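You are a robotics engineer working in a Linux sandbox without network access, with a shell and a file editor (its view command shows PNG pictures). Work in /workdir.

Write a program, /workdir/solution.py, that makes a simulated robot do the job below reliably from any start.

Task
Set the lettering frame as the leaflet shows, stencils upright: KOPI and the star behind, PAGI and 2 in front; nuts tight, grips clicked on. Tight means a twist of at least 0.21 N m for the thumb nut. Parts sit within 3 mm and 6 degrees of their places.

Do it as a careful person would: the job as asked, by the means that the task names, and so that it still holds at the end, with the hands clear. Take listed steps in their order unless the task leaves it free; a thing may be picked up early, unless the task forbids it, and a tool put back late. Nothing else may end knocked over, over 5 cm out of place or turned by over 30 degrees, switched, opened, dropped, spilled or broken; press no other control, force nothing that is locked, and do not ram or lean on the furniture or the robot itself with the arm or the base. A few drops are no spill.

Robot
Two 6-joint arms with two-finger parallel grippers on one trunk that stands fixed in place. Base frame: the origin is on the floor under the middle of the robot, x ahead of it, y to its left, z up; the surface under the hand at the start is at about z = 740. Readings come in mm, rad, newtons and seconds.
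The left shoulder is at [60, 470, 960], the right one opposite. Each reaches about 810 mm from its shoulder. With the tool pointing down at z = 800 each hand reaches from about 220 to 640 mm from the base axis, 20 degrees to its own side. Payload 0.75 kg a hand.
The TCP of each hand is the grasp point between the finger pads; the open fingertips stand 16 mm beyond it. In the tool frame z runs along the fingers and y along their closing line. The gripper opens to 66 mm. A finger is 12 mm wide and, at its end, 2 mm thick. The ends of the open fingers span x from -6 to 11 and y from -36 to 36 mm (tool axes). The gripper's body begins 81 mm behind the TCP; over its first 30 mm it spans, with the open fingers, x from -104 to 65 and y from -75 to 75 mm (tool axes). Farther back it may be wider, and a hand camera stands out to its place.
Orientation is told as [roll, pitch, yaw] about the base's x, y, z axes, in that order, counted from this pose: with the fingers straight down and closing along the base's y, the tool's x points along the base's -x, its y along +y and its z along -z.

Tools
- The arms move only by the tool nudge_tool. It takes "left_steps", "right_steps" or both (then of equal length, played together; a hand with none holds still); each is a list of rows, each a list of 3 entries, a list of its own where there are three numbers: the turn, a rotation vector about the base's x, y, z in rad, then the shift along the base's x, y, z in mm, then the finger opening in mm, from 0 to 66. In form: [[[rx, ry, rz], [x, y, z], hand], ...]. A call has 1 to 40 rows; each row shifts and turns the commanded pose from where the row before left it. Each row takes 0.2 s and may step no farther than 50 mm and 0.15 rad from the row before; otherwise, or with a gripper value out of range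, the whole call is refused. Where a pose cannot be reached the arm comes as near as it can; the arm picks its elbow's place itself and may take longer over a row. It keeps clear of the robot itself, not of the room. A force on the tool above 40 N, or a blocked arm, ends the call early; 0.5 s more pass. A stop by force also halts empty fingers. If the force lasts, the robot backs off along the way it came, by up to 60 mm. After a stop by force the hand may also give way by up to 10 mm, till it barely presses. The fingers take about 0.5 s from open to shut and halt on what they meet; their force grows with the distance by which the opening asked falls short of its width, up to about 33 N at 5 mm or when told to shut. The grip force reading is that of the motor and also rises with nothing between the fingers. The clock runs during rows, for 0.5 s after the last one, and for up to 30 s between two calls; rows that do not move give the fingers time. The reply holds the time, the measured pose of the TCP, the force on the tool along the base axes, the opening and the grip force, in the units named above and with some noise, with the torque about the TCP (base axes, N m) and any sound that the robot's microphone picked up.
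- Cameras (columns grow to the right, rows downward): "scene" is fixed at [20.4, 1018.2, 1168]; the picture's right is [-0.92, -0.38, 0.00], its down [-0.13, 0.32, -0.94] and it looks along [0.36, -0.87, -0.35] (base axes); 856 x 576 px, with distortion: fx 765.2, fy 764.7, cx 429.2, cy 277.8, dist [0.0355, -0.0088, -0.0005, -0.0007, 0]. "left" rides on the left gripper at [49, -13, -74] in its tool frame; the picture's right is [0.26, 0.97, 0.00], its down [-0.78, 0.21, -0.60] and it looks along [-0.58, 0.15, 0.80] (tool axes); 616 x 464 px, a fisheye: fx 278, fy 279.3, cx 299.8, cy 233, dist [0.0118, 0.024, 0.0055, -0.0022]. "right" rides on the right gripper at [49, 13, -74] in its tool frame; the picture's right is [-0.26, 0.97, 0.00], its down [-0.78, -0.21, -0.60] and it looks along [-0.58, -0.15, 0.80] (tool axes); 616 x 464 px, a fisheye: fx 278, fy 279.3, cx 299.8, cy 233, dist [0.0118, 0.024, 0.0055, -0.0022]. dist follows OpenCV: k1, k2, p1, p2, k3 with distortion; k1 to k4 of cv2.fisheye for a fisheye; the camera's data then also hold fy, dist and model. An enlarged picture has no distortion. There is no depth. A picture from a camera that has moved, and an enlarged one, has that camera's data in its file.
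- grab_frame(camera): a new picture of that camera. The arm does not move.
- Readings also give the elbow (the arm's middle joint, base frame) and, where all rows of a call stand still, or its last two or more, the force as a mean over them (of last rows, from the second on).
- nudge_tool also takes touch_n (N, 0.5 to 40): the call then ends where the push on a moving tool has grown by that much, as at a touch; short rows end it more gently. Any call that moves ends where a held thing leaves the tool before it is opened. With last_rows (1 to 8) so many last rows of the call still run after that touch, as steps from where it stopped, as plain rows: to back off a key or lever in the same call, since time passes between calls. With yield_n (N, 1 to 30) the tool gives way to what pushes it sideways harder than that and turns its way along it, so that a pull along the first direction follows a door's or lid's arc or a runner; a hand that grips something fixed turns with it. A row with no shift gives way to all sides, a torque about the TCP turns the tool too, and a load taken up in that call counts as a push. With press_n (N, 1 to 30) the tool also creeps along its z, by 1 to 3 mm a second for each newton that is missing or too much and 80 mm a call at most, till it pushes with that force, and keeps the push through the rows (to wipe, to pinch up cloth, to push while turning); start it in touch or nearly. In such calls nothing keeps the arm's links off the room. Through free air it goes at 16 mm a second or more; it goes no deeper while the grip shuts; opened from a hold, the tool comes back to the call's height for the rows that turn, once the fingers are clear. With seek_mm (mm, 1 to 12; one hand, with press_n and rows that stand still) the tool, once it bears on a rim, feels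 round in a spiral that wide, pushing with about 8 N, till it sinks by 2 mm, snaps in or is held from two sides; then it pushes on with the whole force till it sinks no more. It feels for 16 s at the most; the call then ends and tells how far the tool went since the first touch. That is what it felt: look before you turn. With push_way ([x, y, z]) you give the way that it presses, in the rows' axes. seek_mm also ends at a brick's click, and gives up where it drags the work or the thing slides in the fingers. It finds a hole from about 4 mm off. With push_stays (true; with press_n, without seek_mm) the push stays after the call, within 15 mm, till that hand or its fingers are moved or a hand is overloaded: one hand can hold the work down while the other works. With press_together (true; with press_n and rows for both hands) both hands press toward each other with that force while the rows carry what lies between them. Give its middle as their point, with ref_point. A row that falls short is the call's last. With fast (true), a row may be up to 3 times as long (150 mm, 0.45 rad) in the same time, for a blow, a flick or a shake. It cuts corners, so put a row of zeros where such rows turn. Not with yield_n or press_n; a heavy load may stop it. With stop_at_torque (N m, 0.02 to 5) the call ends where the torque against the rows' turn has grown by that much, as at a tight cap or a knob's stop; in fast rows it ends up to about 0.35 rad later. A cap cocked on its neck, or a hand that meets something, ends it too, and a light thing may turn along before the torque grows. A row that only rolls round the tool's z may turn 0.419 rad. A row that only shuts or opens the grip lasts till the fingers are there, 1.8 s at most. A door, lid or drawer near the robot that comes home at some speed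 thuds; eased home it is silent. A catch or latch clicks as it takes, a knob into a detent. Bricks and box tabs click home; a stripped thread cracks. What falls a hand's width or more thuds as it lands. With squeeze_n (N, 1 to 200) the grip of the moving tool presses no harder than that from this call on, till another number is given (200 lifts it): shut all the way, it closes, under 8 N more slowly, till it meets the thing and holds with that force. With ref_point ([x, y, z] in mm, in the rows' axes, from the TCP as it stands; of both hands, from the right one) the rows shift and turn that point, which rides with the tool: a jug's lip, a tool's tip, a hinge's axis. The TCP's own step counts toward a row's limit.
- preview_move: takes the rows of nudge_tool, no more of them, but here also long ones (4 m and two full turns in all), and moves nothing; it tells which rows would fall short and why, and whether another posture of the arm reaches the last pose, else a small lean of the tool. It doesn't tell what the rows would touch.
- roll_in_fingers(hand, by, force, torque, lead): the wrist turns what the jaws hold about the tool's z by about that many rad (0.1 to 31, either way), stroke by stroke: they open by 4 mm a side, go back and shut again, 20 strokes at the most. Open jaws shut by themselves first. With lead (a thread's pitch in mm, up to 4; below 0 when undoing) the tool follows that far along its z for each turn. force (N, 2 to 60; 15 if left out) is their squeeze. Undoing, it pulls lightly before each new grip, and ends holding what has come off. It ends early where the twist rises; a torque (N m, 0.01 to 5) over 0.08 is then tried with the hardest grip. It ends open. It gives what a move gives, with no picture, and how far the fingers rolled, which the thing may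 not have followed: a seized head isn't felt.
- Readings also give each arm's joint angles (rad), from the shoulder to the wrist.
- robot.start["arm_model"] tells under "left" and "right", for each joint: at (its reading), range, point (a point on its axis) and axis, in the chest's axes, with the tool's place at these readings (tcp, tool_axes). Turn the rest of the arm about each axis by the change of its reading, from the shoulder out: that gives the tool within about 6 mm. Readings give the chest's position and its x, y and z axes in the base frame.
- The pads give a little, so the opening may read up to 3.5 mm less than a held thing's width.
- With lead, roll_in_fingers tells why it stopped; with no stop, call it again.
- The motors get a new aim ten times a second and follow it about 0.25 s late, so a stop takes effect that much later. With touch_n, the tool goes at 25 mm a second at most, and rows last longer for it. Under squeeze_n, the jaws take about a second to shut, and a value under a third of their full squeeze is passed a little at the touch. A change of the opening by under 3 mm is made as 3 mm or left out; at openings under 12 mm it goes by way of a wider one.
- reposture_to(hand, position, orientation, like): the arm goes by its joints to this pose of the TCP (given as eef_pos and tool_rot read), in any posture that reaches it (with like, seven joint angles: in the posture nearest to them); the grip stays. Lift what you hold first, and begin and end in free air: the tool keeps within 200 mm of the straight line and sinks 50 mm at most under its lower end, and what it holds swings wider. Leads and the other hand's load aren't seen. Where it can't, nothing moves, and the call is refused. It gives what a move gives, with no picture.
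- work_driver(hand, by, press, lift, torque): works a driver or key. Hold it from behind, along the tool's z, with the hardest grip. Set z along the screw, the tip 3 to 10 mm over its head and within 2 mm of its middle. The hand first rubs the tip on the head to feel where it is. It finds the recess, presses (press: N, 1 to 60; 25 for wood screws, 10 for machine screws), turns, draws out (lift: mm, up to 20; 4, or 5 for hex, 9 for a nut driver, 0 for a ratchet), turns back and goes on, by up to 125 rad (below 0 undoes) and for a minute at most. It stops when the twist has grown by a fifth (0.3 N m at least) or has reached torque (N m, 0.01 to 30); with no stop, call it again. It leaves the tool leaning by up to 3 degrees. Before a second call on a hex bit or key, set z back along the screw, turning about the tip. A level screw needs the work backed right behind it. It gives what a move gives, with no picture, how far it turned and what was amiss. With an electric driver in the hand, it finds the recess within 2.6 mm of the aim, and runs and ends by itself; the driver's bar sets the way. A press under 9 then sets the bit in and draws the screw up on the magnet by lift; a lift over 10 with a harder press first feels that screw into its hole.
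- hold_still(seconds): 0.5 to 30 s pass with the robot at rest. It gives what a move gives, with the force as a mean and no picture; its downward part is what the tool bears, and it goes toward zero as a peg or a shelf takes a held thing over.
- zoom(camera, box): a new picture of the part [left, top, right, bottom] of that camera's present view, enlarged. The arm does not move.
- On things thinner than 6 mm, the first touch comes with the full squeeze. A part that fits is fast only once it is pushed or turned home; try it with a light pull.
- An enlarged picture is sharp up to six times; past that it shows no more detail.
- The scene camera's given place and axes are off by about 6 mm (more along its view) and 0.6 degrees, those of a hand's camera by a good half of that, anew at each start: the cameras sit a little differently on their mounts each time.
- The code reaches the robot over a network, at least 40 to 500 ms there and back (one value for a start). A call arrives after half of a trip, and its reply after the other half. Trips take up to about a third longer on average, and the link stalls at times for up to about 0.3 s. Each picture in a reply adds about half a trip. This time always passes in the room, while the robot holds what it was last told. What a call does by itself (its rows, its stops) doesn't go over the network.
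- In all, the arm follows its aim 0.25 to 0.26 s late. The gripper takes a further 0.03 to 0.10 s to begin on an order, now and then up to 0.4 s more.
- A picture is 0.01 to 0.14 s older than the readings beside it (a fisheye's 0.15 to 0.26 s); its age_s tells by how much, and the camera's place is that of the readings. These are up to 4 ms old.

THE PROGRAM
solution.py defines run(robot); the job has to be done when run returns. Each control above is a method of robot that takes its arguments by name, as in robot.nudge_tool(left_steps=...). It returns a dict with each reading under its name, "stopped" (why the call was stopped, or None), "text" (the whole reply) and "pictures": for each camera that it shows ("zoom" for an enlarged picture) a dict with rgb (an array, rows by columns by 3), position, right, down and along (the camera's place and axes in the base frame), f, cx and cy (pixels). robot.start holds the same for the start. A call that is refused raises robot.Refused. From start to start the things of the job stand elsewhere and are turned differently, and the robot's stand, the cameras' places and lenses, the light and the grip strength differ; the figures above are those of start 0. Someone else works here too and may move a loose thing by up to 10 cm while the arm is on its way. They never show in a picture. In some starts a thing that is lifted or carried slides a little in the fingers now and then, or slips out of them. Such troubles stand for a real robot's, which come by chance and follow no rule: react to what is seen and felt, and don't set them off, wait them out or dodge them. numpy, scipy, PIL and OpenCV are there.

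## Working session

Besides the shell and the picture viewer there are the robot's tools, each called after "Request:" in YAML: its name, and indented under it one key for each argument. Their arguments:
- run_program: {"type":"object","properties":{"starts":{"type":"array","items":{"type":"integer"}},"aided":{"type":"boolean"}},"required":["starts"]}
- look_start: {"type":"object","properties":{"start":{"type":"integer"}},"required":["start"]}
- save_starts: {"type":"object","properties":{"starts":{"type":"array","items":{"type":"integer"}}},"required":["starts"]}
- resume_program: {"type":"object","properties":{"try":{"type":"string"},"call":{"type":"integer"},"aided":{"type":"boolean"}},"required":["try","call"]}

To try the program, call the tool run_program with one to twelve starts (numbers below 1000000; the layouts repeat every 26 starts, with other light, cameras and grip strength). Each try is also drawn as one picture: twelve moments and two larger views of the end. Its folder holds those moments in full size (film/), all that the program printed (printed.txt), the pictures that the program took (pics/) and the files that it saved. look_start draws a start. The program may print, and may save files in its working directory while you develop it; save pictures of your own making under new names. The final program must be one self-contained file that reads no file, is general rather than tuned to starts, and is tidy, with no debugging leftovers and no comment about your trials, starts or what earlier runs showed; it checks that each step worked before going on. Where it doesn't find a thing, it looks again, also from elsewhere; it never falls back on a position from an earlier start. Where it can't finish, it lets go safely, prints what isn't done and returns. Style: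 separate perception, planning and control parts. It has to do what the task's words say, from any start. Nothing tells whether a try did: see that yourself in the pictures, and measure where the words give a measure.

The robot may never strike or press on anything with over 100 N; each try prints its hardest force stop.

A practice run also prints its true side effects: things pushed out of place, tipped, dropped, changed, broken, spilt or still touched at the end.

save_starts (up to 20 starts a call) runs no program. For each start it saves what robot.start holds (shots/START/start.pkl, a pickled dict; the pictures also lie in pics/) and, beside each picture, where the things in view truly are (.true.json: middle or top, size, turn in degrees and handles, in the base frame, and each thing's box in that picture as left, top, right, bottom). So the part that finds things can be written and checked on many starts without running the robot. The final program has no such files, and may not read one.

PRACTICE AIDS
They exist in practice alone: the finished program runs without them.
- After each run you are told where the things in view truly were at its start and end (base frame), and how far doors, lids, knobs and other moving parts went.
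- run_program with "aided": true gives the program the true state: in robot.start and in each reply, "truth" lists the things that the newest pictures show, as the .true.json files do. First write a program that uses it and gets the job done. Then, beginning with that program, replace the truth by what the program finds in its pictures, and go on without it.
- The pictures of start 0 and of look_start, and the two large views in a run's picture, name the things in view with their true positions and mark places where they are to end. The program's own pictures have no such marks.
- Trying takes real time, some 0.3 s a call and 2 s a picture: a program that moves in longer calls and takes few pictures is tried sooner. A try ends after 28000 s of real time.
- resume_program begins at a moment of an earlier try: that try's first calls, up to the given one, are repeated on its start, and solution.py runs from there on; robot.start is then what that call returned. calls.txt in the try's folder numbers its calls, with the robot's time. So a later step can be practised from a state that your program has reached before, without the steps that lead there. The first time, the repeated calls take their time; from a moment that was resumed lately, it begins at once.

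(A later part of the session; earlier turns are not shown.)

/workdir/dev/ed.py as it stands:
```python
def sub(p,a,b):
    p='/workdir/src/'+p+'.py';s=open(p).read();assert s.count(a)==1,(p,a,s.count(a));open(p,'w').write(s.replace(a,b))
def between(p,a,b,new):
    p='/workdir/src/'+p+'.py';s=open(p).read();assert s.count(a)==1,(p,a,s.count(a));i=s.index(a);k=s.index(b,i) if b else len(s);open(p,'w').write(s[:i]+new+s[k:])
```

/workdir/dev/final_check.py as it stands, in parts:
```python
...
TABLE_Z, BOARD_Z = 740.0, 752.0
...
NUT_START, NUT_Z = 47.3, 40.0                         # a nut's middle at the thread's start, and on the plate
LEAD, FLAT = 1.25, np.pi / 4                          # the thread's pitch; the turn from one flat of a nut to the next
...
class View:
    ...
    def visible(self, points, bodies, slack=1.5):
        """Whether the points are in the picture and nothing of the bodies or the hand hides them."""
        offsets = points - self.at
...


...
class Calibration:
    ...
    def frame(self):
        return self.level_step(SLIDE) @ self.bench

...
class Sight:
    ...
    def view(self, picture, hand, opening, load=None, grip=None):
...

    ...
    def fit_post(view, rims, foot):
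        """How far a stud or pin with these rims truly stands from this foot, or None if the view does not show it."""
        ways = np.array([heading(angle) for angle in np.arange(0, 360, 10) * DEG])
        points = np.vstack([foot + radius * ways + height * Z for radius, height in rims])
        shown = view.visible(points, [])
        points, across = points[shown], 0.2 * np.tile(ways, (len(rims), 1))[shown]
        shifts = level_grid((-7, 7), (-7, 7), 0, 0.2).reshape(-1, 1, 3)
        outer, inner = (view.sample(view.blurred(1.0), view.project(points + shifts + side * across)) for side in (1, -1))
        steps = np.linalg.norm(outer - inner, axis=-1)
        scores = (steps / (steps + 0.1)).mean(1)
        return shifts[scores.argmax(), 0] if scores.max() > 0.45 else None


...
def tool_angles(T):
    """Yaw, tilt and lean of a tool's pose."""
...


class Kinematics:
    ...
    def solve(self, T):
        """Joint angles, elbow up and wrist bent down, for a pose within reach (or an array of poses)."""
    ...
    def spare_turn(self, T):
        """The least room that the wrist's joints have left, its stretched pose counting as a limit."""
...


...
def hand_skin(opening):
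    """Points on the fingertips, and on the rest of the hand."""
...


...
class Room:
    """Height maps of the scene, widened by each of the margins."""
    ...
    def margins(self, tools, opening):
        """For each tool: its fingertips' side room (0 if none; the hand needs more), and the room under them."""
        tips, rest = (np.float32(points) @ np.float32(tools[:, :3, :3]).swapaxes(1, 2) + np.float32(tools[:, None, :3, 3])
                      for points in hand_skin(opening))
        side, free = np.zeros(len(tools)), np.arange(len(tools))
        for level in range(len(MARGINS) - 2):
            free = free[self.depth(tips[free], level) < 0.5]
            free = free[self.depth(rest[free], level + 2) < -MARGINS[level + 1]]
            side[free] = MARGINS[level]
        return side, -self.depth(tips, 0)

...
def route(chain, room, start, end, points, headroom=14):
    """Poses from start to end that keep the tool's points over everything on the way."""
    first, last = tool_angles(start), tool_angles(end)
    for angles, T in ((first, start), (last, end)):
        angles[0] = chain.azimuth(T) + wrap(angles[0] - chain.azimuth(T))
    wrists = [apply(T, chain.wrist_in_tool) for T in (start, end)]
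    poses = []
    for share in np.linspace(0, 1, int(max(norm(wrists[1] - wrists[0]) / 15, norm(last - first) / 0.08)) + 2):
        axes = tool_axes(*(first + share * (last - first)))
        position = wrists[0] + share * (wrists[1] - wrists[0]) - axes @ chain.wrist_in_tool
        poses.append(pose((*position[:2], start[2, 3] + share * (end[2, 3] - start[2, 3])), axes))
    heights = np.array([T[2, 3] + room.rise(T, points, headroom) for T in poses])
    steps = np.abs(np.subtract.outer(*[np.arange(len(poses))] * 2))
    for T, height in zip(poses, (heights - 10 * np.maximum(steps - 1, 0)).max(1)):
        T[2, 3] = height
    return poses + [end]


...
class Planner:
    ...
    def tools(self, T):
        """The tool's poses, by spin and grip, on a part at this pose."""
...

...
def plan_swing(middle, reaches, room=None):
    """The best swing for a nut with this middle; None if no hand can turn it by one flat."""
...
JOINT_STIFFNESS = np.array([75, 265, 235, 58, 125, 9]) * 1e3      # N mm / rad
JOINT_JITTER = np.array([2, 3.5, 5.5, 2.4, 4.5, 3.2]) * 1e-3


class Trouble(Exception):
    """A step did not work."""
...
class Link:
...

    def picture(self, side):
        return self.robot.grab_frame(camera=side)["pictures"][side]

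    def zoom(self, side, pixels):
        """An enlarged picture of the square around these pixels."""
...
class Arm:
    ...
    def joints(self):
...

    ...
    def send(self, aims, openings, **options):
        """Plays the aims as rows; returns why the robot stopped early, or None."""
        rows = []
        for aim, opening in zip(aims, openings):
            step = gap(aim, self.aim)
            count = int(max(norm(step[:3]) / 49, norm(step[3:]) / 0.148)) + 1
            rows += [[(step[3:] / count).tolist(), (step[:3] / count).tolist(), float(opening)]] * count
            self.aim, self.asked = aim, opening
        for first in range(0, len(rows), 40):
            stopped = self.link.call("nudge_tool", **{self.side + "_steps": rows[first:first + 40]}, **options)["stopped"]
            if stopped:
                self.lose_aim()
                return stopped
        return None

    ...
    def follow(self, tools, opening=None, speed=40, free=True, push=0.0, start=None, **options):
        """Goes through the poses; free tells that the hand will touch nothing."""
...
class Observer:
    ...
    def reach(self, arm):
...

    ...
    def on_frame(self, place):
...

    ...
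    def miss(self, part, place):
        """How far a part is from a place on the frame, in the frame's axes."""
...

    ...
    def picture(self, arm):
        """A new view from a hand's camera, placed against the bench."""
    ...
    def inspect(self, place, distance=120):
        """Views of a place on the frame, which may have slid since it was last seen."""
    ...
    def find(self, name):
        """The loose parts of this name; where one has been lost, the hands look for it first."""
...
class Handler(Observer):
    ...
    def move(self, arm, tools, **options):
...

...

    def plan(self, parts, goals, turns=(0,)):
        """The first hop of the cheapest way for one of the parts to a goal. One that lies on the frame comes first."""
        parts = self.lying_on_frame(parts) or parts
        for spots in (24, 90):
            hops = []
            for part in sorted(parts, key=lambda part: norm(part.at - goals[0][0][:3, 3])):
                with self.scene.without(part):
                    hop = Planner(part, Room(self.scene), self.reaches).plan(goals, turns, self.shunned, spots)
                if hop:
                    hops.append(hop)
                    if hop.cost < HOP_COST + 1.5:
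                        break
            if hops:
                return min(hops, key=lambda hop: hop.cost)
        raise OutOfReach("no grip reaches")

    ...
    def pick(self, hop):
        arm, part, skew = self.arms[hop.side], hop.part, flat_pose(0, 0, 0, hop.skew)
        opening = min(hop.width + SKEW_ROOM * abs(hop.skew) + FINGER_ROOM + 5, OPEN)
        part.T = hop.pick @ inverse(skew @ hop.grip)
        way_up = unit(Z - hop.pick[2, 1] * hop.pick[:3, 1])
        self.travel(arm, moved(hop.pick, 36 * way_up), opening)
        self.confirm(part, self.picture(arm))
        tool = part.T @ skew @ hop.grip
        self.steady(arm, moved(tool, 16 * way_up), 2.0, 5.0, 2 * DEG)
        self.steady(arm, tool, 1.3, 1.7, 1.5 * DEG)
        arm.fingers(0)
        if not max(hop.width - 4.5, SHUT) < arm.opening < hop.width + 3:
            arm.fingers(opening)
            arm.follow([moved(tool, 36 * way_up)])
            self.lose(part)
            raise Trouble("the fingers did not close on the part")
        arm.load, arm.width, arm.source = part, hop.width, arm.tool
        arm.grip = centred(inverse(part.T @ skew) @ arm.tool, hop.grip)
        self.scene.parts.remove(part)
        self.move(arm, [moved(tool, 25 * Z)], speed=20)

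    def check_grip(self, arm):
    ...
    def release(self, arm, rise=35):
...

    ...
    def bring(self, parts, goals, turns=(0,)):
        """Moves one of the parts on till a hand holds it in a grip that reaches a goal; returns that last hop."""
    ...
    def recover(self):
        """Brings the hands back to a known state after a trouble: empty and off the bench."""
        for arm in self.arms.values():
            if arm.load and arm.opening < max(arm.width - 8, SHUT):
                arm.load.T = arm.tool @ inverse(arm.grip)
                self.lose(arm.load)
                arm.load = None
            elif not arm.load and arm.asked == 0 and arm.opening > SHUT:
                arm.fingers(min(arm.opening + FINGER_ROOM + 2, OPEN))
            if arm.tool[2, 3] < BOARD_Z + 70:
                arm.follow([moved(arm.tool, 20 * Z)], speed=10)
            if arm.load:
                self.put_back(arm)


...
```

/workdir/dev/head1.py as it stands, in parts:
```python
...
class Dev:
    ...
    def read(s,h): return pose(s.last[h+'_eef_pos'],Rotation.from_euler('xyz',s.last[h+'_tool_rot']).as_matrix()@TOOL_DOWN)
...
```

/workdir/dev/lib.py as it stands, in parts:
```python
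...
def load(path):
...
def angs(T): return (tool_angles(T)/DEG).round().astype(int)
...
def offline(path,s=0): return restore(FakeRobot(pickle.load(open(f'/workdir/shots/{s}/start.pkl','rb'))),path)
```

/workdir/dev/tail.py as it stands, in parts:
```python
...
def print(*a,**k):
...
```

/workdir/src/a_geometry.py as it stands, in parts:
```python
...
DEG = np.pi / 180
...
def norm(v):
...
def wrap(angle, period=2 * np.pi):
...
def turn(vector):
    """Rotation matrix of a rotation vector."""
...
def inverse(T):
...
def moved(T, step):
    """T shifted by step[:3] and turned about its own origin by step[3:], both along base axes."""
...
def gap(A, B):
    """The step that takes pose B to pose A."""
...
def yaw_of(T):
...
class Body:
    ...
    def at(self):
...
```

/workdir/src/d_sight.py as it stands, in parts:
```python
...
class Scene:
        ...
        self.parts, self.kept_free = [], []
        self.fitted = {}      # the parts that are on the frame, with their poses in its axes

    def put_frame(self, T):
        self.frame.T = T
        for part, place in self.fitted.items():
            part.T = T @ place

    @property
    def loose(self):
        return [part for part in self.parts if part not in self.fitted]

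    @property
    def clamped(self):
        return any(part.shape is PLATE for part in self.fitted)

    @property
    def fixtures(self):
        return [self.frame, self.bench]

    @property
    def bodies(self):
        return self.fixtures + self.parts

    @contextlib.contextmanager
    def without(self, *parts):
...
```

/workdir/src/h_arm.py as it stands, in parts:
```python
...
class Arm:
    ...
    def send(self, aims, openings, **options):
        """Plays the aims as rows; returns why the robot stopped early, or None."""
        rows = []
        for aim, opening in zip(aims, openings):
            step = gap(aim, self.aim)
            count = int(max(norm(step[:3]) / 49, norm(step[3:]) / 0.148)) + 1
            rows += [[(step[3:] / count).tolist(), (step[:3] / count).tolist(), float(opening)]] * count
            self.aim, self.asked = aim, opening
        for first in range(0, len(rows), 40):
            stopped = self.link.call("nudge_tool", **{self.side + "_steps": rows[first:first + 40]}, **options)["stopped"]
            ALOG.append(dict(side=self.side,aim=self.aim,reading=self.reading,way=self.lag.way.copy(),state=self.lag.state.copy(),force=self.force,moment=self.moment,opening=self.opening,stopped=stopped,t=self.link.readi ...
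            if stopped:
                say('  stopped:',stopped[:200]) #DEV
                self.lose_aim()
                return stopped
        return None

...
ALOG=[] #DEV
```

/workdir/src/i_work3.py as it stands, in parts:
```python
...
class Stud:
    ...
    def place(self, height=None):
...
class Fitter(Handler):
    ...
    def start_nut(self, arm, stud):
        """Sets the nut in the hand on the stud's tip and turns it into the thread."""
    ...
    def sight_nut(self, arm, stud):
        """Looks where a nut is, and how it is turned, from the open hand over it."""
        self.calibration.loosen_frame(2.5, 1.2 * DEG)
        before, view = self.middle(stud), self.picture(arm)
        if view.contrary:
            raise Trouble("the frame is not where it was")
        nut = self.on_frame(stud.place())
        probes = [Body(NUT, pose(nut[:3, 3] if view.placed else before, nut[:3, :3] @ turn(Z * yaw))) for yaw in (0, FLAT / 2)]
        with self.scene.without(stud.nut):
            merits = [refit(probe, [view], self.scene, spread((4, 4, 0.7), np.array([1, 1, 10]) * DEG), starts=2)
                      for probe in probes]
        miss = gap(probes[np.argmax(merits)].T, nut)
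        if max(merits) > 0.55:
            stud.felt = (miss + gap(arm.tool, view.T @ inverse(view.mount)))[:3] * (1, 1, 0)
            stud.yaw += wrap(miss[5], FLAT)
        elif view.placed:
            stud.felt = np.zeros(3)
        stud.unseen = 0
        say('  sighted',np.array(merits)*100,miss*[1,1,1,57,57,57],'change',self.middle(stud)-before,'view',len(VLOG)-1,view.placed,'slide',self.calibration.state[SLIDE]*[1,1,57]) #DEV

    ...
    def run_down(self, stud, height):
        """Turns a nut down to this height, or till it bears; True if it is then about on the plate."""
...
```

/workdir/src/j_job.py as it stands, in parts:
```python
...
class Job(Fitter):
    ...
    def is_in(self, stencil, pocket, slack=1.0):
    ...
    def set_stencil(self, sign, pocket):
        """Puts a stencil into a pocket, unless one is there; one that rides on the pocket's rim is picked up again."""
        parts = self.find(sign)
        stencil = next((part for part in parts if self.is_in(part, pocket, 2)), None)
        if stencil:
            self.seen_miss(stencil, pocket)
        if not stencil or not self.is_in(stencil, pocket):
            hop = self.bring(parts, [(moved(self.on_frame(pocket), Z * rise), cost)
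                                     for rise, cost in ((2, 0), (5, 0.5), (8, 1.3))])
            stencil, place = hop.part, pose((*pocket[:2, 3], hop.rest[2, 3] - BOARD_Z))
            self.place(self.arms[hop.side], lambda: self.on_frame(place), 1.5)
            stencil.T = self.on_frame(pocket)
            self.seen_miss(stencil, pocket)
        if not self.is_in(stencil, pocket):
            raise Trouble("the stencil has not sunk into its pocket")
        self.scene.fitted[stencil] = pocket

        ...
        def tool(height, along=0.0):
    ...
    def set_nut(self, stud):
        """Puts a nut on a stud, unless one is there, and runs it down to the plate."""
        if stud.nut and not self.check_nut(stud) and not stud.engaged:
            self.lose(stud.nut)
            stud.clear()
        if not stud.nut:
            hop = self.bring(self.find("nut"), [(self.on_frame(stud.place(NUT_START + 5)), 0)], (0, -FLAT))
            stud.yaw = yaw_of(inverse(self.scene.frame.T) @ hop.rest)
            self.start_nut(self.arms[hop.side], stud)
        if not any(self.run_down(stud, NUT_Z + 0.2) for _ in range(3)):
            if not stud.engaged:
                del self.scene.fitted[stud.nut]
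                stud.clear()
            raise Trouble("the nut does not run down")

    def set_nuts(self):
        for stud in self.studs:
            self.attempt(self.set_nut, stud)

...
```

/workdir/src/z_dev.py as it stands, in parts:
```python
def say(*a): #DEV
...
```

```bash
cd /workdir && head -30 src/a_geometry.py && grep -n "def wrap" -A4 src/a_geometry.py && cat dev/ed.py dev/mk.sh dev/final.sh dev/sum.sh && grep -n "route(\|spare_turn\|strain(" src/*.py dev/lib.py dev/tail.py
```

```text
"""Sets the lettering frame: ten stencils, the clamp plate, four thumb nuts, two lifting grips.

Perception fits models of the parts to the hands' pictures, which also calibrates the arms.
Planning picks grips, hand-overs and routes. Control moves the arms and checks each step.
Lengths are in mm, angles in rad; poses are 4 x 4 matrices in the robot's base frame.
"""
import contextlib
import copy
import functools
import itertools

import cv2
import numpy as np
from scipy import ndimage
from scipy.linalg import block_diag
from scipy.optimize import linear_sum_assignment
from scipy.spatial import ConvexHull
from scipy.spatial.transform import Rotation

# =====================================================================================
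# Geometry
# =====================================================================================

X, Y, Z = np.eye(3)
DEG = np.pi / 180


def unit(v):
    v = np.asarray(v, float)
    return v / (np.linalg.norm(v, axis=-1, keepdims=True) + 1e-12)
37:def wrap(angle, period=2 * np.pi):
38-    return (angle + period / 2) % period - period / 2
39-
40-
41-def turn(vector):
def sub(p,a,b):
    p='/workdir/src/'+p+'.py';s=open(p).read();assert s.count(a)==1,(p,a,s.count(a));open(p,'w').write(s.replace(a,b))
def between(p,a,b,new):
    p='/workdir/src/'+p+'.py';s=open(p).read();assert s.count(a)==1,(p,a,s.count(a));i=s.index(a);k=s.index(b,i) if b else len(s);open(p,'w').write(s[:i]+new+s[k:])
cd /workdir; cat src/*.py dev/tail.py $1 > solution.py; python3 -c "exec(open(\"solution.py\").read())"
cd /workdir; cat src/*.py | grep -v '#DEV' > ${1:-solution.py}; python3 -c "exec(open('${1:-solution.py}').read())"
for d in "$@"; do echo == $d; grep -E "TROUBLE|TIGHTENED|heard|DONE|stopped|FELL|BLOCK|swivel" /workdir/runs/$d/said.txt | sed -e 's/TIGHTENED \([0-9.]*\) by \([-0-9]*\) slips \([0-9]\).*/T\1,\2,\3/; s/TROUBLE /!/; s/DONE.*/#/; s/the //g' | cut -c1-110 | paste -sd'|' | sed 's/  */ /g'; done
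src/e_kinematics.py:92:    def spare_turn(self, T):
src/f_room.py:115:    def strain(self, tool, least=4.0):
src/f_room.py:117:        spare, wrist = self.spare(tool), self.chain.spare_turn(self.to_arm @ tool)
src/f_room.py:122:def route(chain, room, start, end, points, headroom=14):
src/f_room.py:151:            cost += reach.strain(tool, 15)
src/g_plan.py:130:            cost = np.array([reach.strain(turned) for reach in self.reaches])
src/g_plan.py:226:    costs = np.array([reach.strain(tools) + reach.strain(onward @ tools) for reach in reaches]) + Planner.posture_costs(tools)
src/g_plan.py:276:        if not shift or np.isfinite(reach.strain(tool)):
src/g_plan.py:299:        costs = reach.strain(tools, 6) + Planner.posture_costs(tools)
src/i_work.py:75:        if arm.follow(route(arm.chain, Room(self.scene), arm.tool, tool, points, headroom), opening):
```

```bash
cd /workdir && cat > dev/e45.py <<'E'
exec(open('/workdir/dev/ed.py').read())
sub('a_geometry','import itertools\n','import itertools\nimport time\n')
between('e_kinematics','    def spare_turn(self, T):',None,'''    def spare_turn(self, q):
        """About how far the tool can turn till a joint of the wrist is at its limit, or the wrist is stretched."""
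        twist, pitch, roll = np.moveaxis(q[..., 3:], -1, 0)
        return np.minimum.reduce([1.75 - np.abs(twist), self.limits[4, 1] - pitch, pitch - 0.2,
                                  (self.limits[5, 1] - np.abs(roll)) * np.sin(pitch)])

    def winding(self, q):
        """Roughly the tool's yaw at these joint angles, counted on beyond half a turn."""
        return self.waist_zero + np.sign(self.axes[0, 2]) * (q[0] - q[5])
''')
between('f_room','    def strain(self, tool, least=4.0):','    wrists = [','''    def joints(self, tool):
        """How the joints read at a pose, or at each of an array of poses."""
        return wrap(self.chain.solve(self.to_arm @ tool) - self.errors)

    def strain(self, tool, least=4.0):
        """0 for an easy pose, more toward the arm's limits, infinite beyond them; also for arrays of poses."""
        spare, wrist = self.spare(tool), self.chain.spare_turn(self.joints(tool))
        return np.where((spare < least) | (spare > 380) | (wrist < 0.08), np.inf,
                        np.interp(spare, (0, 16, 45), (3, 0.65, 0)) + np.interp(wrist, (0.08, 0.16, 0.4), (1.6, 0.6, 0)))


def route(reach, room, start, end, points, headroom=14):
    """Poses from start to end that keep the tool's points over everything, and the wrist's roll within its limits."""
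    chain, first, last = reach.chain, tool_angles(start), tool_angles(end)
    for angles, T in ((first, start), (last, end)):
        winding = chain.winding(reach.joints(T))
        angles[0] = winding + wrap(angles[0] - winding)
''')
sub('i_work','route(arm.chain, Room','route(self.reach(arm), Room')
sub('h_arm','''    def picture(self, side):
        return''','''    def picture(self, side):
        """A picture of a hand at rest; since pictures lag behind the readings, it has to have rested that long."""
        time.sleep(PICTURE_AGE)
        return''')
sub('h_arm','''JOINT_JITTER = np.array([2, 3.5, 5.5, 2.4, 4.5, 3.2]) * 1e-3
''','''JOINT_JITTER = np.array([2, 3.5, 5.5, 2.4, 4.5, 3.2]) * 1e-3
PICTURE_AGE = 0.3                                                 # s, at the most
''')
sub('h_arm',"ALOG.append(dict(side=self.side,","ALOG.append(dict(q=np.array(self.link.readings[self.side+'_joint angles'])[self.chain.used],side=self.side,")
sub('h_arm',"""            if stopped:
                say('  stopped:'""","""            if np.abs(ALOG[-1]['q']-self.joints).max()>.3: say('  POSTURE',ALOG[-1]['q'],self.joints) #DEV
            if stopped:
                say('  stopped:'""")
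sub('d_sight','''        shown = view.visible(points, [])
''','''        shown = view.visible(points, [])
        if shown.sum() < 8:
            return None
''')
# stuck loads
sub('i_work2','''    def plan(self, parts, goals''','''    def lift(self, arm, tool, height):
        """Raises a hand so far over a pose; what it holds is let go if it does not come along."""
        stopped = arm.follow([moved(tool, height * Z)], speed=20)
        if arm.load and (stopped or gap(arm.tool, tool)[2] < height / 4):
            arm.follow([arm.tool], free=False)
            self.release(arm)
            raise Trouble("the part does not come up")

    def plan(self, parts, goals''')
sub('i_work2','        self.move(arm, [moved(tool, 25 * Z)], speed=20)\n',"        self.lift(arm, tool, 25)\n        say('  lifted',gap(arm.tool,tool)[:3]) #DEV\n")
sub('i_work2','''                arm.follow([moved(arm.tool, 20 * Z)], speed=10)
''','''                self.lift(arm, arm.tool, 20)
''')
between('j_job','        if not stud.nut:\n','    def set_nuts','''        if not stud.nut:
            nuts = self.find("nut")
            stud.nut = next((nut for nut in nuts if norm(self.miss(nut, stud.place())[:2]) < 6), None)
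            if stud.nut:
                self.scene.fitted[stud.nut] = stud.place()
            else:
                hop = self.bring(nuts, [(self.on_frame(stud.place(NUT_START + 5)), 0)], np.linspace(0, -FLAT, 7))
                stud.yaw = yaw_of(inverse(self.scene.frame.T) @ hop.rest)
                self.start_nut(self.arms[hop.side], stud)
        if not any(self.run_down(stud, NUT_Z + 0.2) for _ in range(3)):
            raise Trouble("the nut does not run down")

''')
sub('j_job','''self.is_in(part, pocket, 2)), None)
        if stencil:
''','''self.is_in(part, pocket, 4)), None)
        if stencil:
            self.inspect(pocket, 145)
''')
E
python3 dev/e45.py && sh dev/mk.sh dev/full.py && python3 - <<'E'
exec(open('/workdir/dev/lib.py').read())
st=pickle.load(open('shots/0/start.pkl','rb'));print([k for k in st if 'joint' in k]); 
j=offline('runs/044_start22/s5.ckpt',22);print(j.arms['left'].chain.limits)
E
```

```text
['left_joint angles', 'right_joint angles']
[[-3.05  3.05]
 [-1.82  1.22]
 [ 0.03  3.11]
 [-3.05  3.05]
 [-1.83  2.2 ]
 [-3.05  3.05]]
```

```bash
cd /workdir && cat > dev/e45b.py <<'E'
exec(open('/workdir/dev/ed.py').read())
sub('j_job','''            if stud.nut:
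                self.scene.fitted''','''            if stud.nut:
                stud.height = np.clip(stud.nut.at[2] - BOARD_Z, NUT_Z, NUT_START)
                self.scene.fitted''')
sub('i_work3','''            stud.yaw += wrap(miss[5], FLAT)
''','''            stud.yaw += wrap(miss[5], FLAT)
            stud.engaged |= stud.height < NUT_START - 3.5
''')
E
python3 dev/e45b.py; cat > dev/sw.py <<'E'
exec(open('/workdir/dev/lib.py').read())
for r in sys.argv[1:]:
    s=int(r.split('start')[1]);j=offline(f'runs/{r}/s5.ckpt',s%26);print(r,j.scene.frame.T[:2,3],j.pull)
    for stud in j.studs:
        m=j.on_frame(stud.place(NUT_Z))[:3,3];sw=plan_swing(m,j.reaches,Room(j.scene));R=j.reach(j.arms[sw.side])
        T=np.array([sw.tool(m,a) for a in np.linspace(0,sw.span,30)]);q=R.joints(T)
        t=time.time();hop=j.plan(j.find('nut'),[(j.on_frame(stud.place(NUT_START+5)),0)],np.linspace(0,-FLAT,7));R2=j.reach(j.arms[hop.side])
        print('  ',sw.side,round(sw.tilt/DEG),round(sw.span/DEG),'cost %.1f spare %.0f wrist %.2f pitch %.2f roll %.2f..%.2f'%(sw.cost,R.spare(T).min(),R.chain.spare_turn(q).min(),q[:,4].min(),q[0,5],q[-1,5]),'| hop',hop.side,hop.last,angs(hop.pick),angs(hop.place),'cost %.1f spare %.0f wrist %.2f %.2f t%.1f'%(hop.cost,R2.spare(hop.place),R2.chain.spare_turn(R2.joints(hop.pick)),R2.chain.spare_turn(R2.joints(hop.place)),time.time()-t))
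E
python3 dev/sw.py 044_start22 044_start23 044_start43 044_start34 038_start15 038_start16
```

```text
044_start22 [508.56 164.01] 0
   left 35 45 cost 3.1 spare 33 wrist 0.33 pitch 0.53 roll 0.67..-0.78 | hop left True [-129   35   -1] [ 0 38  0] cost 5.3 spare 19 wrist 0.69 0.73 t1.4
   left 0 180 cost 0.5 spare 187 wrist 0.45 pitch 0.82 roll 2.45..-0.68 | hop left True [ 7 -4 -1] [ 0 -8  0] cost 3.0 spare 162 wrist 0.53 0.84 t0.2
   left 0 180 cost 0.5 spare 65 wrist 0.41 pitch 1.13 roll 2.60..-0.53 | hop left True [ 7 -4 -1] [90 -7  0] cost 3.0 spare 77 wrist 0.53 0.90 t0.2
   left 15 135 cost 0.9 spare 40 wrist 0.64 pitch 0.84 roll 1.35..-1.36 | hop left True [-84   5   1] [-45   7   0] cost 3.1 spare 48 wrist 0.57 0.91 t0.2
044_start23 [499.27 152.37] 0
   left 35 45 cost 3.2 spare 30 wrist 0.35 pitch 0.55 roll 0.78..-0.65 | hop left True [-174    1   -1] [ 0 38  0] cost 4.6 spare 16 wrist 0.42 0.75 t1.4
   left 0 180 cost 0.5 spare 181 wrist 0.41 pitch 0.84 roll 2.51..-0.62 | hop left True [6 7 1] [  0 -30   0] cost 3.6 spare 84 wrist 0.33 0.64 t0.2
   left 0 180 cost 0.5 spare 59 wrist 0.48 pitch 1.16 roll 2.54..-0.60 | hop left True [ 6 22  1] [135 -15   0] cost 3.8 spare 114 wrist 0.27 0.39 t0.2
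   left 15 135 cost 1.0 spare 36 wrist 0.66 pitch 0.86 roll 1.28..-1.42 | hop left True [88  7  0] [-45   8   0] cost 3.2 spare 45 wrist 0.45 0.93 t0.2
044_start43 [477.29  47.08] 25
   right 30 90 cost 2.0 spare 30 wrist 0.41 pitch 0.61 roll -1.18..1.12 | hop right True [45 30  0] [42 30  0] cost 4.2 spare 69 wrist 0.45 0.45 t0.1
   left 0 180 cost 0.5 spare 158 wrist 0.49 pitch 0.90 roll 2.43..-0.70 | hop left True [-135    0    0] [-3  0  0] cost 3.0 spare 158 wrist 0.58 0.74 t0.2
   left 0 180 cost 0.5 spare 52 wrist 0.49 pitch 1.19 roll 2.53..-0.60 | hop left True [-135    0    0] [-3  0  0] cost 3.0 spare 52 wrist 0.53 0.96 t0.2
   right 0 180 cost 0.5 spare 64 wrist 0.99 pitch 1.20 roll -1.58..1.55 | hop right True [45 23  0] [-3 22  0] cost 4.1 spare 118 wrist 0.70 0.64 t0.2
044_start34 [480.83 121.3 ] 35
   right 30 90 cost 2.2 spare 19 wrist 0.39 pitch 0.59 roll -1.01..1.18 | hop right True [60 30  0] [42 30  0] cost 4.6 spare 56 wrist 0.43 0.41 t1.9
   left 0 180 cost 0.5 spare 189 wrist 0.43 pitch 0.85 roll 2.48..-0.65 | hop left True [-136   -2    0] [-3  0  0] cost 3.0 spare 189 wrist 0.51 0.70 t0.2
   left 0 180 cost 0.5 spare 76 wrist 0.41 pitch 1.13 roll 2.60..-0.54 | hop left True [-136   -2    0] [-3  0  0] cost 3.0 spare 77 wrist 0.51 0.97 t0.2
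   right 5 180 cost 0.6 spare 43 wrist 0.87 pitch 1.07 roll -1.51..1.74 | hop right True [-120  -23    0] [-48 -23   0] cost 3.5 spare 48 wrist 0.40 0.97 t0.2
038_start15 [517.24 164.62] 0
   left 35 45 cost 3.2 spare 29 wrist 0.36 pitch 0.56 roll 0.79..-0.63 | hop left True [-9 37  0] [ 0 38  0] cost 5.7 spare 15 wrist 0.45 0.76 t2.3
   left 0 180 cost 0.5 spare 182 wrist 0.50 pitch 0.86 roll 2.40..-0.73 | hop left True [96  0  0] [0 0 0] cost 3.0 spare 182 wrist 0.43 0.70 t0.2
   left 0 180 cost 0.5 spare 59 wrist 0.46 pitch 1.17 roll 2.55..-0.58 | hop left True [-43   0   0] [0 0 0] cost 3.0 spare 59 wrist 0.53 0.98 t0.2
   left 15 135 cost 1.0 spare 36 wrist 0.68 pitch 0.88 roll 1.29..-1.41 | hop left True [-54   7   0] [-45   7   0] cost 3.2 spare 44 wrist 0.70 0.95 t0.2
038_start16 [489.81 195.76] 0
   left 30 90 cost 2.0 spare 31 wrist 0.38 pitch 0.58 roll 1.14..-1.14 | hop left True [68 22  0] [ 0 23  0] cost 4.1 spare 24 wrist 0.62 0.87 t0.1
   left 0 180 cost 0.5 spare 207 wrist 0.46 pitch 0.80 roll 2.41..-0.72 | hop left True [29 -7  0] [ 0 -7  0] cost 3.0 spare 181 wrist 0.47 0.82 t0.2
   left 0 180 cost 0.5 spare 80 wrist 0.41 pitch 1.10 roll 2.59..-0.54 | hop left True [29 -7  0] [ 0 -7  0] cost 3.0 spare 54 wrist 0.47 0.84 t0.2
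   left 0 180 cost 0.5 spare 60 wrist 0.51 pitch 1.17 roll 2.50..-0.63 | hop left True [-67   0   0] [0 0 0] cost 3.0 spare 60 wrist 0.57 0.99 t0.2
```

```bash
cd /workdir && grep -h "^swing" runs/0[23]*/said.txt | sort | uniq -c | sort -rn | head -20; sh dev/sum.sh 038_start15; for s in 22 23; do t=$(grep "CHECKPOINT s5" runs/044_start$s/said.txt | awk '{print $4}'); grep -n " $t s" runs/044_start$s/calls.txt; done; echo "RESUME='/workdir/runs/044_start22/s5.ckpt';FROM=5" > dev/exp18.py; sh dev/mk.sh dev/exp18.py
```

```text
    118 swing left 0 180
     24 swing left 5 180
     23 swing left 30 90
     16 swing right 35 45
     16 swing right 30 90
     15 swing left 15 135
     10 swing right 0 180
      9 swing right 15 90
      8 swing right 15 135
      8 swing left 35 45
      4 swing right 10 135
      4 swing left 35 90
      4 swing left 10 135
      3 swing right 35 90
      3 swing left 40 45
      3 swing left 25 90
      2 swing left 40 90
      2 swing 45 45.0
      2 swing 40 45.0
      2 swing 35 45.0
== 038_start15
#|#|#|#|#|#| T0.35,134,1| T0.39,107,1| T0.34,124,1| T0.33,112,1| T0.32,2,1| T0.32,43,1| T0.39,5,1| T0.33,6,1| T0.37,6,1| T0.42,5,1| T0.38,1,1| T0.33,6,1|#| ['heard: snap'] t 2304.2| ['heard: snap'] t 2347.1|#|#
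330:330 601.5 s nudge_tool
330:330 513.5 s nudge_tool
```

```bash
cd /workdir && nproc; for r in runs/044* runs/038* runs/035*; do echo $r $(stat -c '%y' $r/s1.ckpt $r/s5.ckpt $r/said.txt $r/calls.txt 2>/dev/null | cut -c12-19) $(tail -1 $r/calls.txt); done; cat runs/044_start34/printed.txt
```

```text
2
runs/044_start22 23:15:21 23:23:26 23:27:59 00:00:00 432 795.6 s nudge_tool
runs/044_start23 23:15:17 23:22:34 23:26:19 00:00:00 405 644.9 s nudge_tool
runs/044_start34 23:15:14 23:27:47 00:19:51 00:00:00 1646 2569.0 s nudge_tool
runs/044_start43 23:15:21 23:22:53 23:46:37 00:00:00 703 1350.7 s nudge_tool
runs/038_start15 21:20:21 21:28:35 22:36:53 00:00:00 1339 2355.1 s nudge_tool
runs/038_start16 21:20:13 21:27:08 22:19:50 00:00:00 1095 1853.5 s nudge_tool
runs/038_start17 21:20:19 21:34:11 00:00:00 506 846.9 s nudge_tool
runs/038_start8 21:21:16 21:29:31 22:44:46 00:00:00 1538 2672.6 s nudge_tool
runs/035_start55 12:02:57 12:21:01 00:00:00 706 912.4 s nudge_tool
runs/035_start58 12:02:50 12:14:24 12:55:05 00:00:00 1121 2209.8 s nudge_tool
runs/035_start64 12:02:48 12:15:51 13:24:51 00:00:00 1541 2488.8 s nudge_tool
runs/035_start66 12:02:53 12:20:16 13:38:24 00:00:00 1571 2985.1 s nudge_tool
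solution.py:1311: RuntimeWarning: Mean of empty slice.
  scores = (steps / (steps + 0.1)).mean(1)
numpy/_core/_methods.py:136: RuntimeWarning: invalid value encountered in divide
  ret = um.true_divide(
OK troubles 19 bugs 0 MB 492
```

```bash
cd /workdir && ls runs | cut -d_ -f1 | uniq -c | awk '$1>4'; for r in runs/009* runs/03[0-4]*; do echo $r $(stat -c '%y' $r/s1.ckpt $r/log.pkl 2>/dev/null | cut -c12-19) $(tail -1 $r/calls.txt); done; free -m
```

```text
      8 009
      6 011
      8 031
runs/009_start28 15:39:18 27 45.6 s nudge_tool
runs/009_start30 15:39:21 27 42.2 s nudge_tool
runs/009_start36 15:39:19 27 42.9 s nudge_tool
runs/009_start39 15:39:00 27 39.2 s nudge_tool
runs/009_start45 15:38:59 27 41.0 s nudge_tool
runs/009_start46 15:39:01 27 40.3 s nudge_tool
runs/009_start47 15:39:16 27 41.8 s nudge_tool
runs/009_start50 15:39:06 27 50.3 s nudge_tool
runs/030_start28 01:14:25 01:56:46
runs/030_start31 01:17:24 01:30:45 589 962.5 s nudge_tool
runs/030_start33 01:14:28 01:38:08 635 864.3 s nudge_tool
runs/030_start51 01:17:05 01:28:01
runs/031_start28 06:08:16 07:44:28 1103 2342.5 s nudge_tool
runs/031_start31 06:13:28 06:13:28 122 256.3 s nudge_tool
runs/031_start33 06:08:31 06:58:51
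runs/031_start35 06:09:15 07:51:58 1127 2310.9 s nudge_tool
runs/031_start36 06:09:07 07:56:40 1177 2499.9 s nudge_tool
runs/031_start39 06:13:40 07:46:30 1190 2538.1 s nudge_tool
runs/031_start46 06:11:40 06:45:28 305 565.2 s nudge_tool
runs/031_start51 06:13:11 08:06:38 1494 2886.1 s nudge_tool
runs/033_start31 08:44:41 10:10:08 1738 2852.5 s nudge_tool
runs/033_start33 08:44:31 10:10:14 1795 2827.0 s nudge_tool
runs/033_start39 08:46:10 09:59:38 1555 2438.4 s nudge_tool
runs/034_start56 10:22:57 11:52:39 1553 2955.2 s nudge_tool
runs/034_start63 10:23:00 11:27:50 1027 2065.0 s nudge_tool
runs/034_start72 10:22:55 11:30:18 1170 2144.2 s nudge_tool
               total        used        free      shared  buff/cache   available
Mem:            3984         350        3487          13         372        3633
Swap:              0           0           0tail: cannot open 'runs/030_start28/calls.txt' for reading: No such file or directory
tail: cannot open 'runs/030_start51/calls.txt' for reading: No such file or directory
tail: cannot open 'runs/031_start33/calls.txt' for reading: No such file or directory
```

```bash
cd /workdir && for r in runs/044_start34 runs/038_start15 runs/038_start8 runs/031_start35 runs/031_start39 runs/031_start51 runs/034_start63; do echo $r; for k in 1 2 3 4 5 6 7 8; do echo -n "  $(stat -c '%y' $r/s$k.ckpt 2>/dev/null| cut -c12-19) $(grep "CHECKPOINT s$k" $r/said.txt | awk '{print $4}')"; done; echo; done; cat runs/031_start{31,33,46}/printed.txt | cut -c1-300; ps aux | head -20
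```

```text
runs/044_start34
  23:15:14 40.6  23:17:34 167.8  23:22:00 448.5  23:24:56 637.4  23:27:47 783.7  00:00:03 1934.1  00:16:28 2417.5  00:19:06 2540.8
runs/038_start15
  21:20:21 48.6  21:20:21 48.6  21:24:20 312.6  21:28:08 579.7  21:28:35 603.9  22:12:11 1805.3  22:34:56 2272.5  22:36:50 2350.8
runs/038_start8
  21:21:16 106.5  21:21:16 106.5  21:25:30 393.3  21:28:59 619.6  21:29:31 651.0  22:07:07 1703.4  22:38:30 2369.3   
runs/031_start35
  06:09:15 41.0  06:09:15 41.0  06:14:05 285.2  06:44:29 579.0  06:45:24 617.5  07:25:48 1681.1  07:48:57 2184.1  07:51:54 2304.1
runs/031_start39
  06:13:40 187.8  06:13:40 187.8  06:46:23 595.6  06:50:30 829.6  06:51:06 857.7  07:45:09 2460.2      
runs/031_start51
  06:13:11 183.8  06:13:11 183.8  06:44:19 535.7  06:51:14 927.6  06:51:41 951.5  07:43:40 2339.5  08:02:44 2736.2  08:06:33 2878.4
runs/034_start63
  10:23:00 51.2  10:23:00 51.2  10:26:54 304.1  10:30:18 500.2  10:31:33 562.8  11:09:53 1598.2  11:25:07 1958.4  11:27:47 2060.8
FAILED Trouble('the part is not where it was put') ['bringing the frame within reach']
troubles 10
USER       PID %CPU %MEM    VSZ   RSS TTY      STAT START   TIME COMMAND
root         1  0.3  0.3  65884 13420 ?        S<Ll Jan03   0:41 /process_api --firecracker-init --addr 0.0.0.0:2024 --max-ws-buffer-size 32768 --block-local-connections --log-vsock-port 5002 --control-vsock-port 5001 --listen-vsock-port 2024 --tcp-readiness-only --auth-required
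root         2  0.0  0.0      0     0 ?        S    Jan03   0:00 [kthreadd]
root         3  0.0  0.0      0     0 ?        S    Jan03   0:00 [pool_workqueue_release]
root         4  0.0  0.0      0     0 ?        I<   Jan03   0:00 [kworker/R-rcu_gp]
root         5  0.0  0.0      0     0 ?        I<   Jan03   0:00 [kworker/R-sync_wq]
root         6  0.0  0.0      0     0 ?        I<   Jan03   0:00 [kworker/R-kvfree_rcu_reclaim]
root         7  0.0  0.0      0     0 ?        I<   Jan03   0:00 [kworker/R-slub_flushwq]
root         8  0.0  0.0      0     0 ?        I<   Jan03   0:00 [kworker/R-netns]
root        10  0.0  0.0      0     0 ?        I<   Jan03   0:00 [kworker/0:0H-kblockd]
root        13  0.0  0.0      0     0 ?        I<   Jan03   0:00 [kworker/R-mm_percpu_wq]
root        14  0.0  0.0      0     0 ?        R    Jan03   0:00 [ksoftirqd/0]
root        15  0.0  0.0      0     0 ?        I    Jan03   0:01 [rcu_preempt]
root        16  0.0  0.0      0     0 ?        S    Jan03   0:00 [rcu_exp_par_gp_kthread_worker/0]
root        17  0.0  0.0      0     0 ?        S    Jan03   0:00 [rcu_exp_gp_kthread_worker]
root        18  0.0  0.0      0     0 ?        S    Jan03   0:00 [migration/0]
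root        19  0.0  0.0      0     0 ?        I<   Jan03   0:00 [kworker/R-vmap_drain]
root        20  0.0  0.0      0     0 ?        I<   Jan03   0:00 [kworker/R-vmap_drain_helpers]
root        21  0.0  0.0      0     0 ?        S    Jan03   0:00 [cpuhp/0]
root        22  0.0  0.0      0     0 ?        S    Jan03   0:00 [cpuhp/1]
```

```bash
cd /workdir && grep -n "colour\|outlines *=.*#DEV\|\.outlines" src/*.py | cut -c1-220; sed -n 75,100p src/c_track.py; sed -n 1,130p src/d_find.py
```

```text
src/c_track.py:23:        self.colour = self.rgb.astype(np.float32)
src/c_track.py:24:        red, green, blue = cv2.split(np.log(cv2.GaussianBlur(self.colour, (0, 0), 0.8) + 8))
src/c_track.py:146:        """Finds the expected step of colour within so many pixels across each point."""
src/c_track.py:161:        # The edge lies where the colours of its two sides are mixed half and half.
src/c_track.py:163:        colours = self._profiles(self.view.colour, self.targets, fine)
src/c_track.py:164:        first, change = colours[:, 0], colours[:, -1] - colours[:, 0]
src/c_track.py:165:        share = np.einsum("ijk,ik->ij", colours - first[:, None], change) / ((change ** 2).sum(1)[:, None] + 1e-6)
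src/d_find.py:63:def colour_cast(view, scene):
src/d_find.py:84:    """For looks on a level grid: how surely each shows the colour that marks this kind of part."""
src/d_find.py:107:        total += worth * telltale(shape, view.sample(view.looks, pixels) - colour_cast(view, scene), shown, cell)
src/d_find.py:153:        body.outlines = outlines #DEV
src/d_find.py:213:    """Whether a body is apart from the known parts; a nut, whose colour tells little, must show more than one edge."""
src/d_find.py:310:            red = view.sample(view.colour, view.project(points))[..., 0]
src/d_sight.py:123:            if not best and not wide or good and (not best or count > 1.15 * best[0]): view.share, view.step, view.count, view.chi, view.outlines, view.wide = share, step, count, step @ information @ s
src/d_sight.py:124:            if not hasattr(view,'share'): view.share, view.step, view.count, view.chi, view.outlines, view.wide = share, step, count, step @ information @ step, outlines, wide #DEV

    @staticmethod
    def sample(image, pixels):
        flat = np.asarray(pixels, np.float32).reshape(-1, 2)
        count = len(flat)
        flat = np.resize(flat, (count // 1024 + 1, 1024, 2))
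        values = cv2.remap(image, flat, None, cv2.INTER_LINEAR, borderMode=cv2.BORDER_REPLICATE)
        return values.reshape((-1,) + image.shape[2:])[:count].reshape(np.shape(pixels)[:-1] + image.shape[2:])

    def visible(self, points, bodies, slack=1.5):
        """Whether the points are in the picture and nothing of the bodies or the hand hides them."""
        offsets = points - self.at
        depth = cast(list(bodies) + self.hand, self.at, unit(offsets))[0]
        return self.inside(self.project(points)) & (depth > np.linalg.norm(offsets, axis=1) - slack)


class Outline:
    """Points at which a body's paint should end against another paint in one view."""

    def __init__(self, view, body, scene, limit=500, behind=UNKNOWN, clear=3.0):
        self.view, self.body = view, body
        shape, R = body.shape, body.T[:3, :3]
        points = apply(body.T, shape.points)
        facing = np.einsum("ijk,ik->ij", shape.normals, unit(view.at - points) @ R)
        paint = np.where(facing[:, 0] > facing[:, 1], shape.paints[:, 0], shape.paints[:, 1])
        front = facing > 0


# =====================================================================================
# Perception: finding things
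# =====================================================================================

VIEW_PLAY = spread(0.7, 0.4 * DEG)


def level_grid(xs, ys, z, cell):
    """Points on a level; rows run along x, columns along y."""
    x, y = np.meshgrid(*(np.arange(first, last + 1e-6 * cell, cell) for first, last in (xs, ys)), indexing="ij")
    return np.dstack([x, y, np.full(x.shape, float(z))])


def seen_at(view, points, bodies=()):
    """How the picture looks at these points, and which of them it shows."""
    shown = view.visible(points.reshape(-1, 3), bodies).reshape(points.shape[:-1])
    return view.sample(view.looks, view.project(points)), shown


def detail(values, shown, reach):
    """The values less their local mean; zero where nothing is shown."""
    weight = shown.astype(np.float32)
    mean = cv2.GaussianBlur(values * weight[..., None], (0, 0), reach)
    return (values - mean / (cv2.GaussianBlur(weight, (0, 0), reach)[..., None] + 1e-3)) * weight[..., None]


def best_places(scores, count, apart):
    """Indices of the highest peaks; the last two axes are places."""
    scores, found = scores.copy(), []
    for _ in range(count):
        index = np.unravel_index(scores.argmax(), scores.shape)
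        found.append((scores[index], index))
        i, j = index[-2:]
        scores[..., max(i - apart, 0):i + apart + 1, max(j - apart, 0):j + apart + 1] = -np.inf
    return found


def flat_guesses(views, shape, level, xs, ys, yaws, count, contrast=0.5, cell=3.0):
    """Poses (x, y, yaw) at which a flat shape, seen from above on the board, best matches the pictures' hues."""
    grid = level_grid(xs, ys, level, cell)
    total, weight = np.zeros(grid.shape[:2] + (2,), np.float32), np.zeros(grid.shape[:2], np.float32)
    for view in views:
        looks, shown = seen_at(view, grid)
        total += np.clip(detail(looks[..., 1:], shown, 30 / cell), -contrast, contrast)
        weight += shown
    hues = total / np.maximum(weight, 1)[..., None]
    half = cell * np.ceil(shape.radius / cell + 3)
    patch = level_grid((-half, half), (-half, half), 0, cell)
    scores = []
    for yaw in yaws:
        eye = Z * 1e4
        paint = cast([Body(shape, flat_pose(0, 0, 0, yaw))], eye, unit(patch.reshape(-1, 3) - eye))[1]
        model = LOOKS[np.where(paint == UNKNOWN, BOARD, paint), 1:].reshape(patch.shape[:2] + (2,))
        near = ndimage.binary_dilation((paint != UNKNOWN).reshape(patch.shape[:2]), iterations=int(15 / cell))
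        model = np.clip(detail(model.astype(np.float32), near, 30 / cell), -0.5, 0.5)
        scores.append(sum(cv2.filter2D(hues[..., k], -1, model[..., k], borderType=cv2.BORDER_CONSTANT)
                          for k in range(2)) / (model ** 2).sum())
    return [np.r_[grid[i, j, :2], yaws[k]] for _, (k, i, j) in best_places(np.array(scores), count, int(30 / cell))]


def colour_cast(view, scene):
    """How the light and the camera shift the looks in this view, judged by the board."""
    points = apply(scene.bench.T, level_grid(BOARD_X, BOARD_Y, 0, 12)).reshape(-1, 3)
    looks, shown = seen_at(view, points, scene.bodies)
    weights = 1 / np.linalg.norm(points[shown] - view.at, axis=1) ** 2
    if shown.sum() < 20:
        return np.zeros(3)
    return np.quantile(looks[shown], 0.5, axis=0, weights=weights, method="inverted_cdf") - LOOKS[BOARD]


def ramp(values, low, high):
    return np.clip((values - low) / (high - low), 0, 1)


def closed(image, radius):
    """The image with its dark spots up to this radius filled in."""
    disc = cv2.getStructuringElement(cv2.MORPH_ELLIPSE, (2 * int(radius) + 1,) * 2)
    return cv2.morphologyEx(image.astype(np.float32), cv2.MORPH_CLOSE, disc)


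def telltale(shape, looks, shown, cell):
    """For looks on a level grid: how surely each shows the colour that marks this kind of part."""
    light, red_blue, red_green = np.moveaxis(looks, -1, 0)
    if shape is KNOB:
        return ramp(red_green, 0.42, 0.7)
    if shape is STENCIL:
        return ramp(-red_blue, 0.35, 0.6)
    around = closed(np.where(shown, light, 0), 26 / cell)
    return ramp(around - light, 0.15, 0.45) * ramp(np.abs(red_blue), 0.25, 0.12) * ramp(np.abs(red_green), 0.11, 0.05)


def hint_map(shape, views, scene, heights, cell=3.0):
    """Points just over the known surfaces, and how much the views tell of an unknown part at each."""
    grid = apply(scene.bench.T, level_grid((TABLE_EDGE - 25, BOARD_X[1] + 15), WORK_Y, 0, cell))
    ground = heights(grid.reshape(-1, 3)).reshape(grid.shape[:2])
    grid[..., 2] = np.maximum(ground + {STENCIL: 3.3, NUT: 10, KNOB: 14}[shape], BOARD_Z)
    total, weight = np.zeros(grid.shape[:2]), np.full(grid.shape[:2], 0.15)
    for view in views:
        rays = unit(grid - view.at).reshape(-1, 3)
        depth, paint, owner = cast(scene.bodies + view.hand, view.at, rays)
        pixels = view.project(grid)
        explained = (paint == FINGER) | (paint == RED) | (paint == BLACK) | (paint == BLUE)
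        shown = view.inside(pixels) & ~ndimage.binary_dilation(explained.reshape(grid.shape[:2]), iterations=2)
        worth = shown * (rays[:, 2] ** 2).reshape(shown.shape) * ramp(np.linalg.norm(grid - view.at, axis=-1), 520, 250)
        total += worth * telltale(shape, view.sample(view.looks, pixels) - colour_cast(view, scene), shown, cell)
        weight += worth
    return grid, total / weight


def axis_turns(rings, spins):
    """Rotations that tip z by each ring's angle toward so many headings, after each spin about z."""
    return [turn(Z * 2 * np.pi * k / count) @ turn(Y * tip * DEG) @ turn(Z * spin * DEG)
            for tip, count in rings for k in range(count) for spin in spins]


# The ways in which a part may lie, the usual ones first.
POSTURES = {
    STENCIL: [axis_turns([(0, 1)], range(0, 180, 15)),
              axis_turns([(20, 6), (180, 1)], range(0, 180, 22)) + axis_turns([(90, 16)], (0, 90))],
    NUT: [axis_turns([(0, 1), (180, 1)], (0, 15, 30)),
          axis_turns([(22, 8), (50, 12), (130, 12), (158, 8)], (0, 22.5)) + axis_turns([(90, 16)], (0,))],
    KNOB: [axis_turns([(0, 1), (180, 1), (55, 12), (83, 16), (110, 12)], (0,))],
    PLATE: [axis_turns([(0, 1)], (0,))]}


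def nearest_views(views, point, scene, count):
    """The views that show the surroundings of a point best; newer ones count for more."""
    ring = point + 16 * np.array([X, Y, -X, -Y, Z, 2 * X, 2 * Y, -2 * X, -2 * Y])
```

```bash
cd /workdir && cat > dev/e45c.py <<'E'
exec(open('/workdir/dev/ed.py').read())
sub('c_track','''        self.colour = self.rgb.astype(np.float32)
''','')
sub('c_track','''    @property
    def at(self):
        return self.T[:3, 3]

    @property
    def hand''','''    @property
    def at(self):
        return self.T[:3, 3]

    @property
    def colour(self):
        return self.rgb.astype(np.float32)

    @property
    def hand''')
sub('d_find','        body.outlines = outlines #DEV\n','')
s=open('/workdir/src/d_sight.py').read().replace('view.chi, view.outlines, view.wide = share, step, count, step @ information @ step, outlines, wide','view.chi, view.wide = share, step, count, step @ information @ step, wide');open('/workdir/src/d_sight.py','w').write(s)
between('f_room','''        tips, rest = (np.float32(points)''','''        side, free = np''','''        if len(tools) > 100:
            return np.hstack([self.margins(half, opening) for half in np.array_split(tools, 2)])
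        axes, positions = np.float32(tools[:, :3, :3]).swapaxes(1, 2), np.float32(tools[:, None, :3, 3])
        tips, rest = (np.float32(points) @ axes + positions for points in hand_skin(opening))
''')
E
python3 dev/e45c.py; sed -i "s/print('plan',rss())/print('plan',rss(),time.process_time(),hop.cost)/" dev/mem.py; python3 dev/mem.py; grep -n "outlines" src/d_find.py dev/tail.py | cut -c1-150
```

```text
import anon 50 file 52 peak 104
replay 12 anon 124 file 57 peak 196
stock anon 175 file 58 peak 234
plan anon 162 file 59 peak 299 13.953855697 7.342888709682198
plan anon 162 file 59 peak 298 15.035903007 7.385150145492827
plan anon 162 file 59 peak 298 16.098703256 7.596289030056898
src/d_find.py:150:        outlines, _ = fit([(probe, body) for probe in probes], things, expected, held, scene.bodies, reaches,
src/d_find.py:153:        return merit_of(outlines, tolerance) - 0.001 * (step @ held @ step), body.T
src/d_find.py:193:            outlines = [o for o in (Outline(view, body, scene.bodies, 50) for view in views) if len(o)]
src/d_find.py:194:            if outlines:
src/d_find.py:196:                             for o in outlines) / (sum(map(len, outlines)) + 10)
src/d_find.py:214:    outlines = [Outline(view, body, scene.bodies) for view in views]
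src/d_find.py:217:            and (body.shape is not NUT or any(len(o) > 10 and norm(o.normals.mean(0)) < 0.85 for o in outlines)))
src/d_find.py:270:                outlines = [o for o in (Outline(view, plate, scene.bodies, 150) for view in near) if len(o)]
src/d_find.py:271:                if sum(map(len, outlines)) > 100 and most < 0.75:
src/d_find.py:273:                                 for o in outlines)
dev/tail.py:10:    for b in j.scene.bodies+[a.load for a in j.arms.values() if a.load]: b.__dict__.pop('outlines',None)
```

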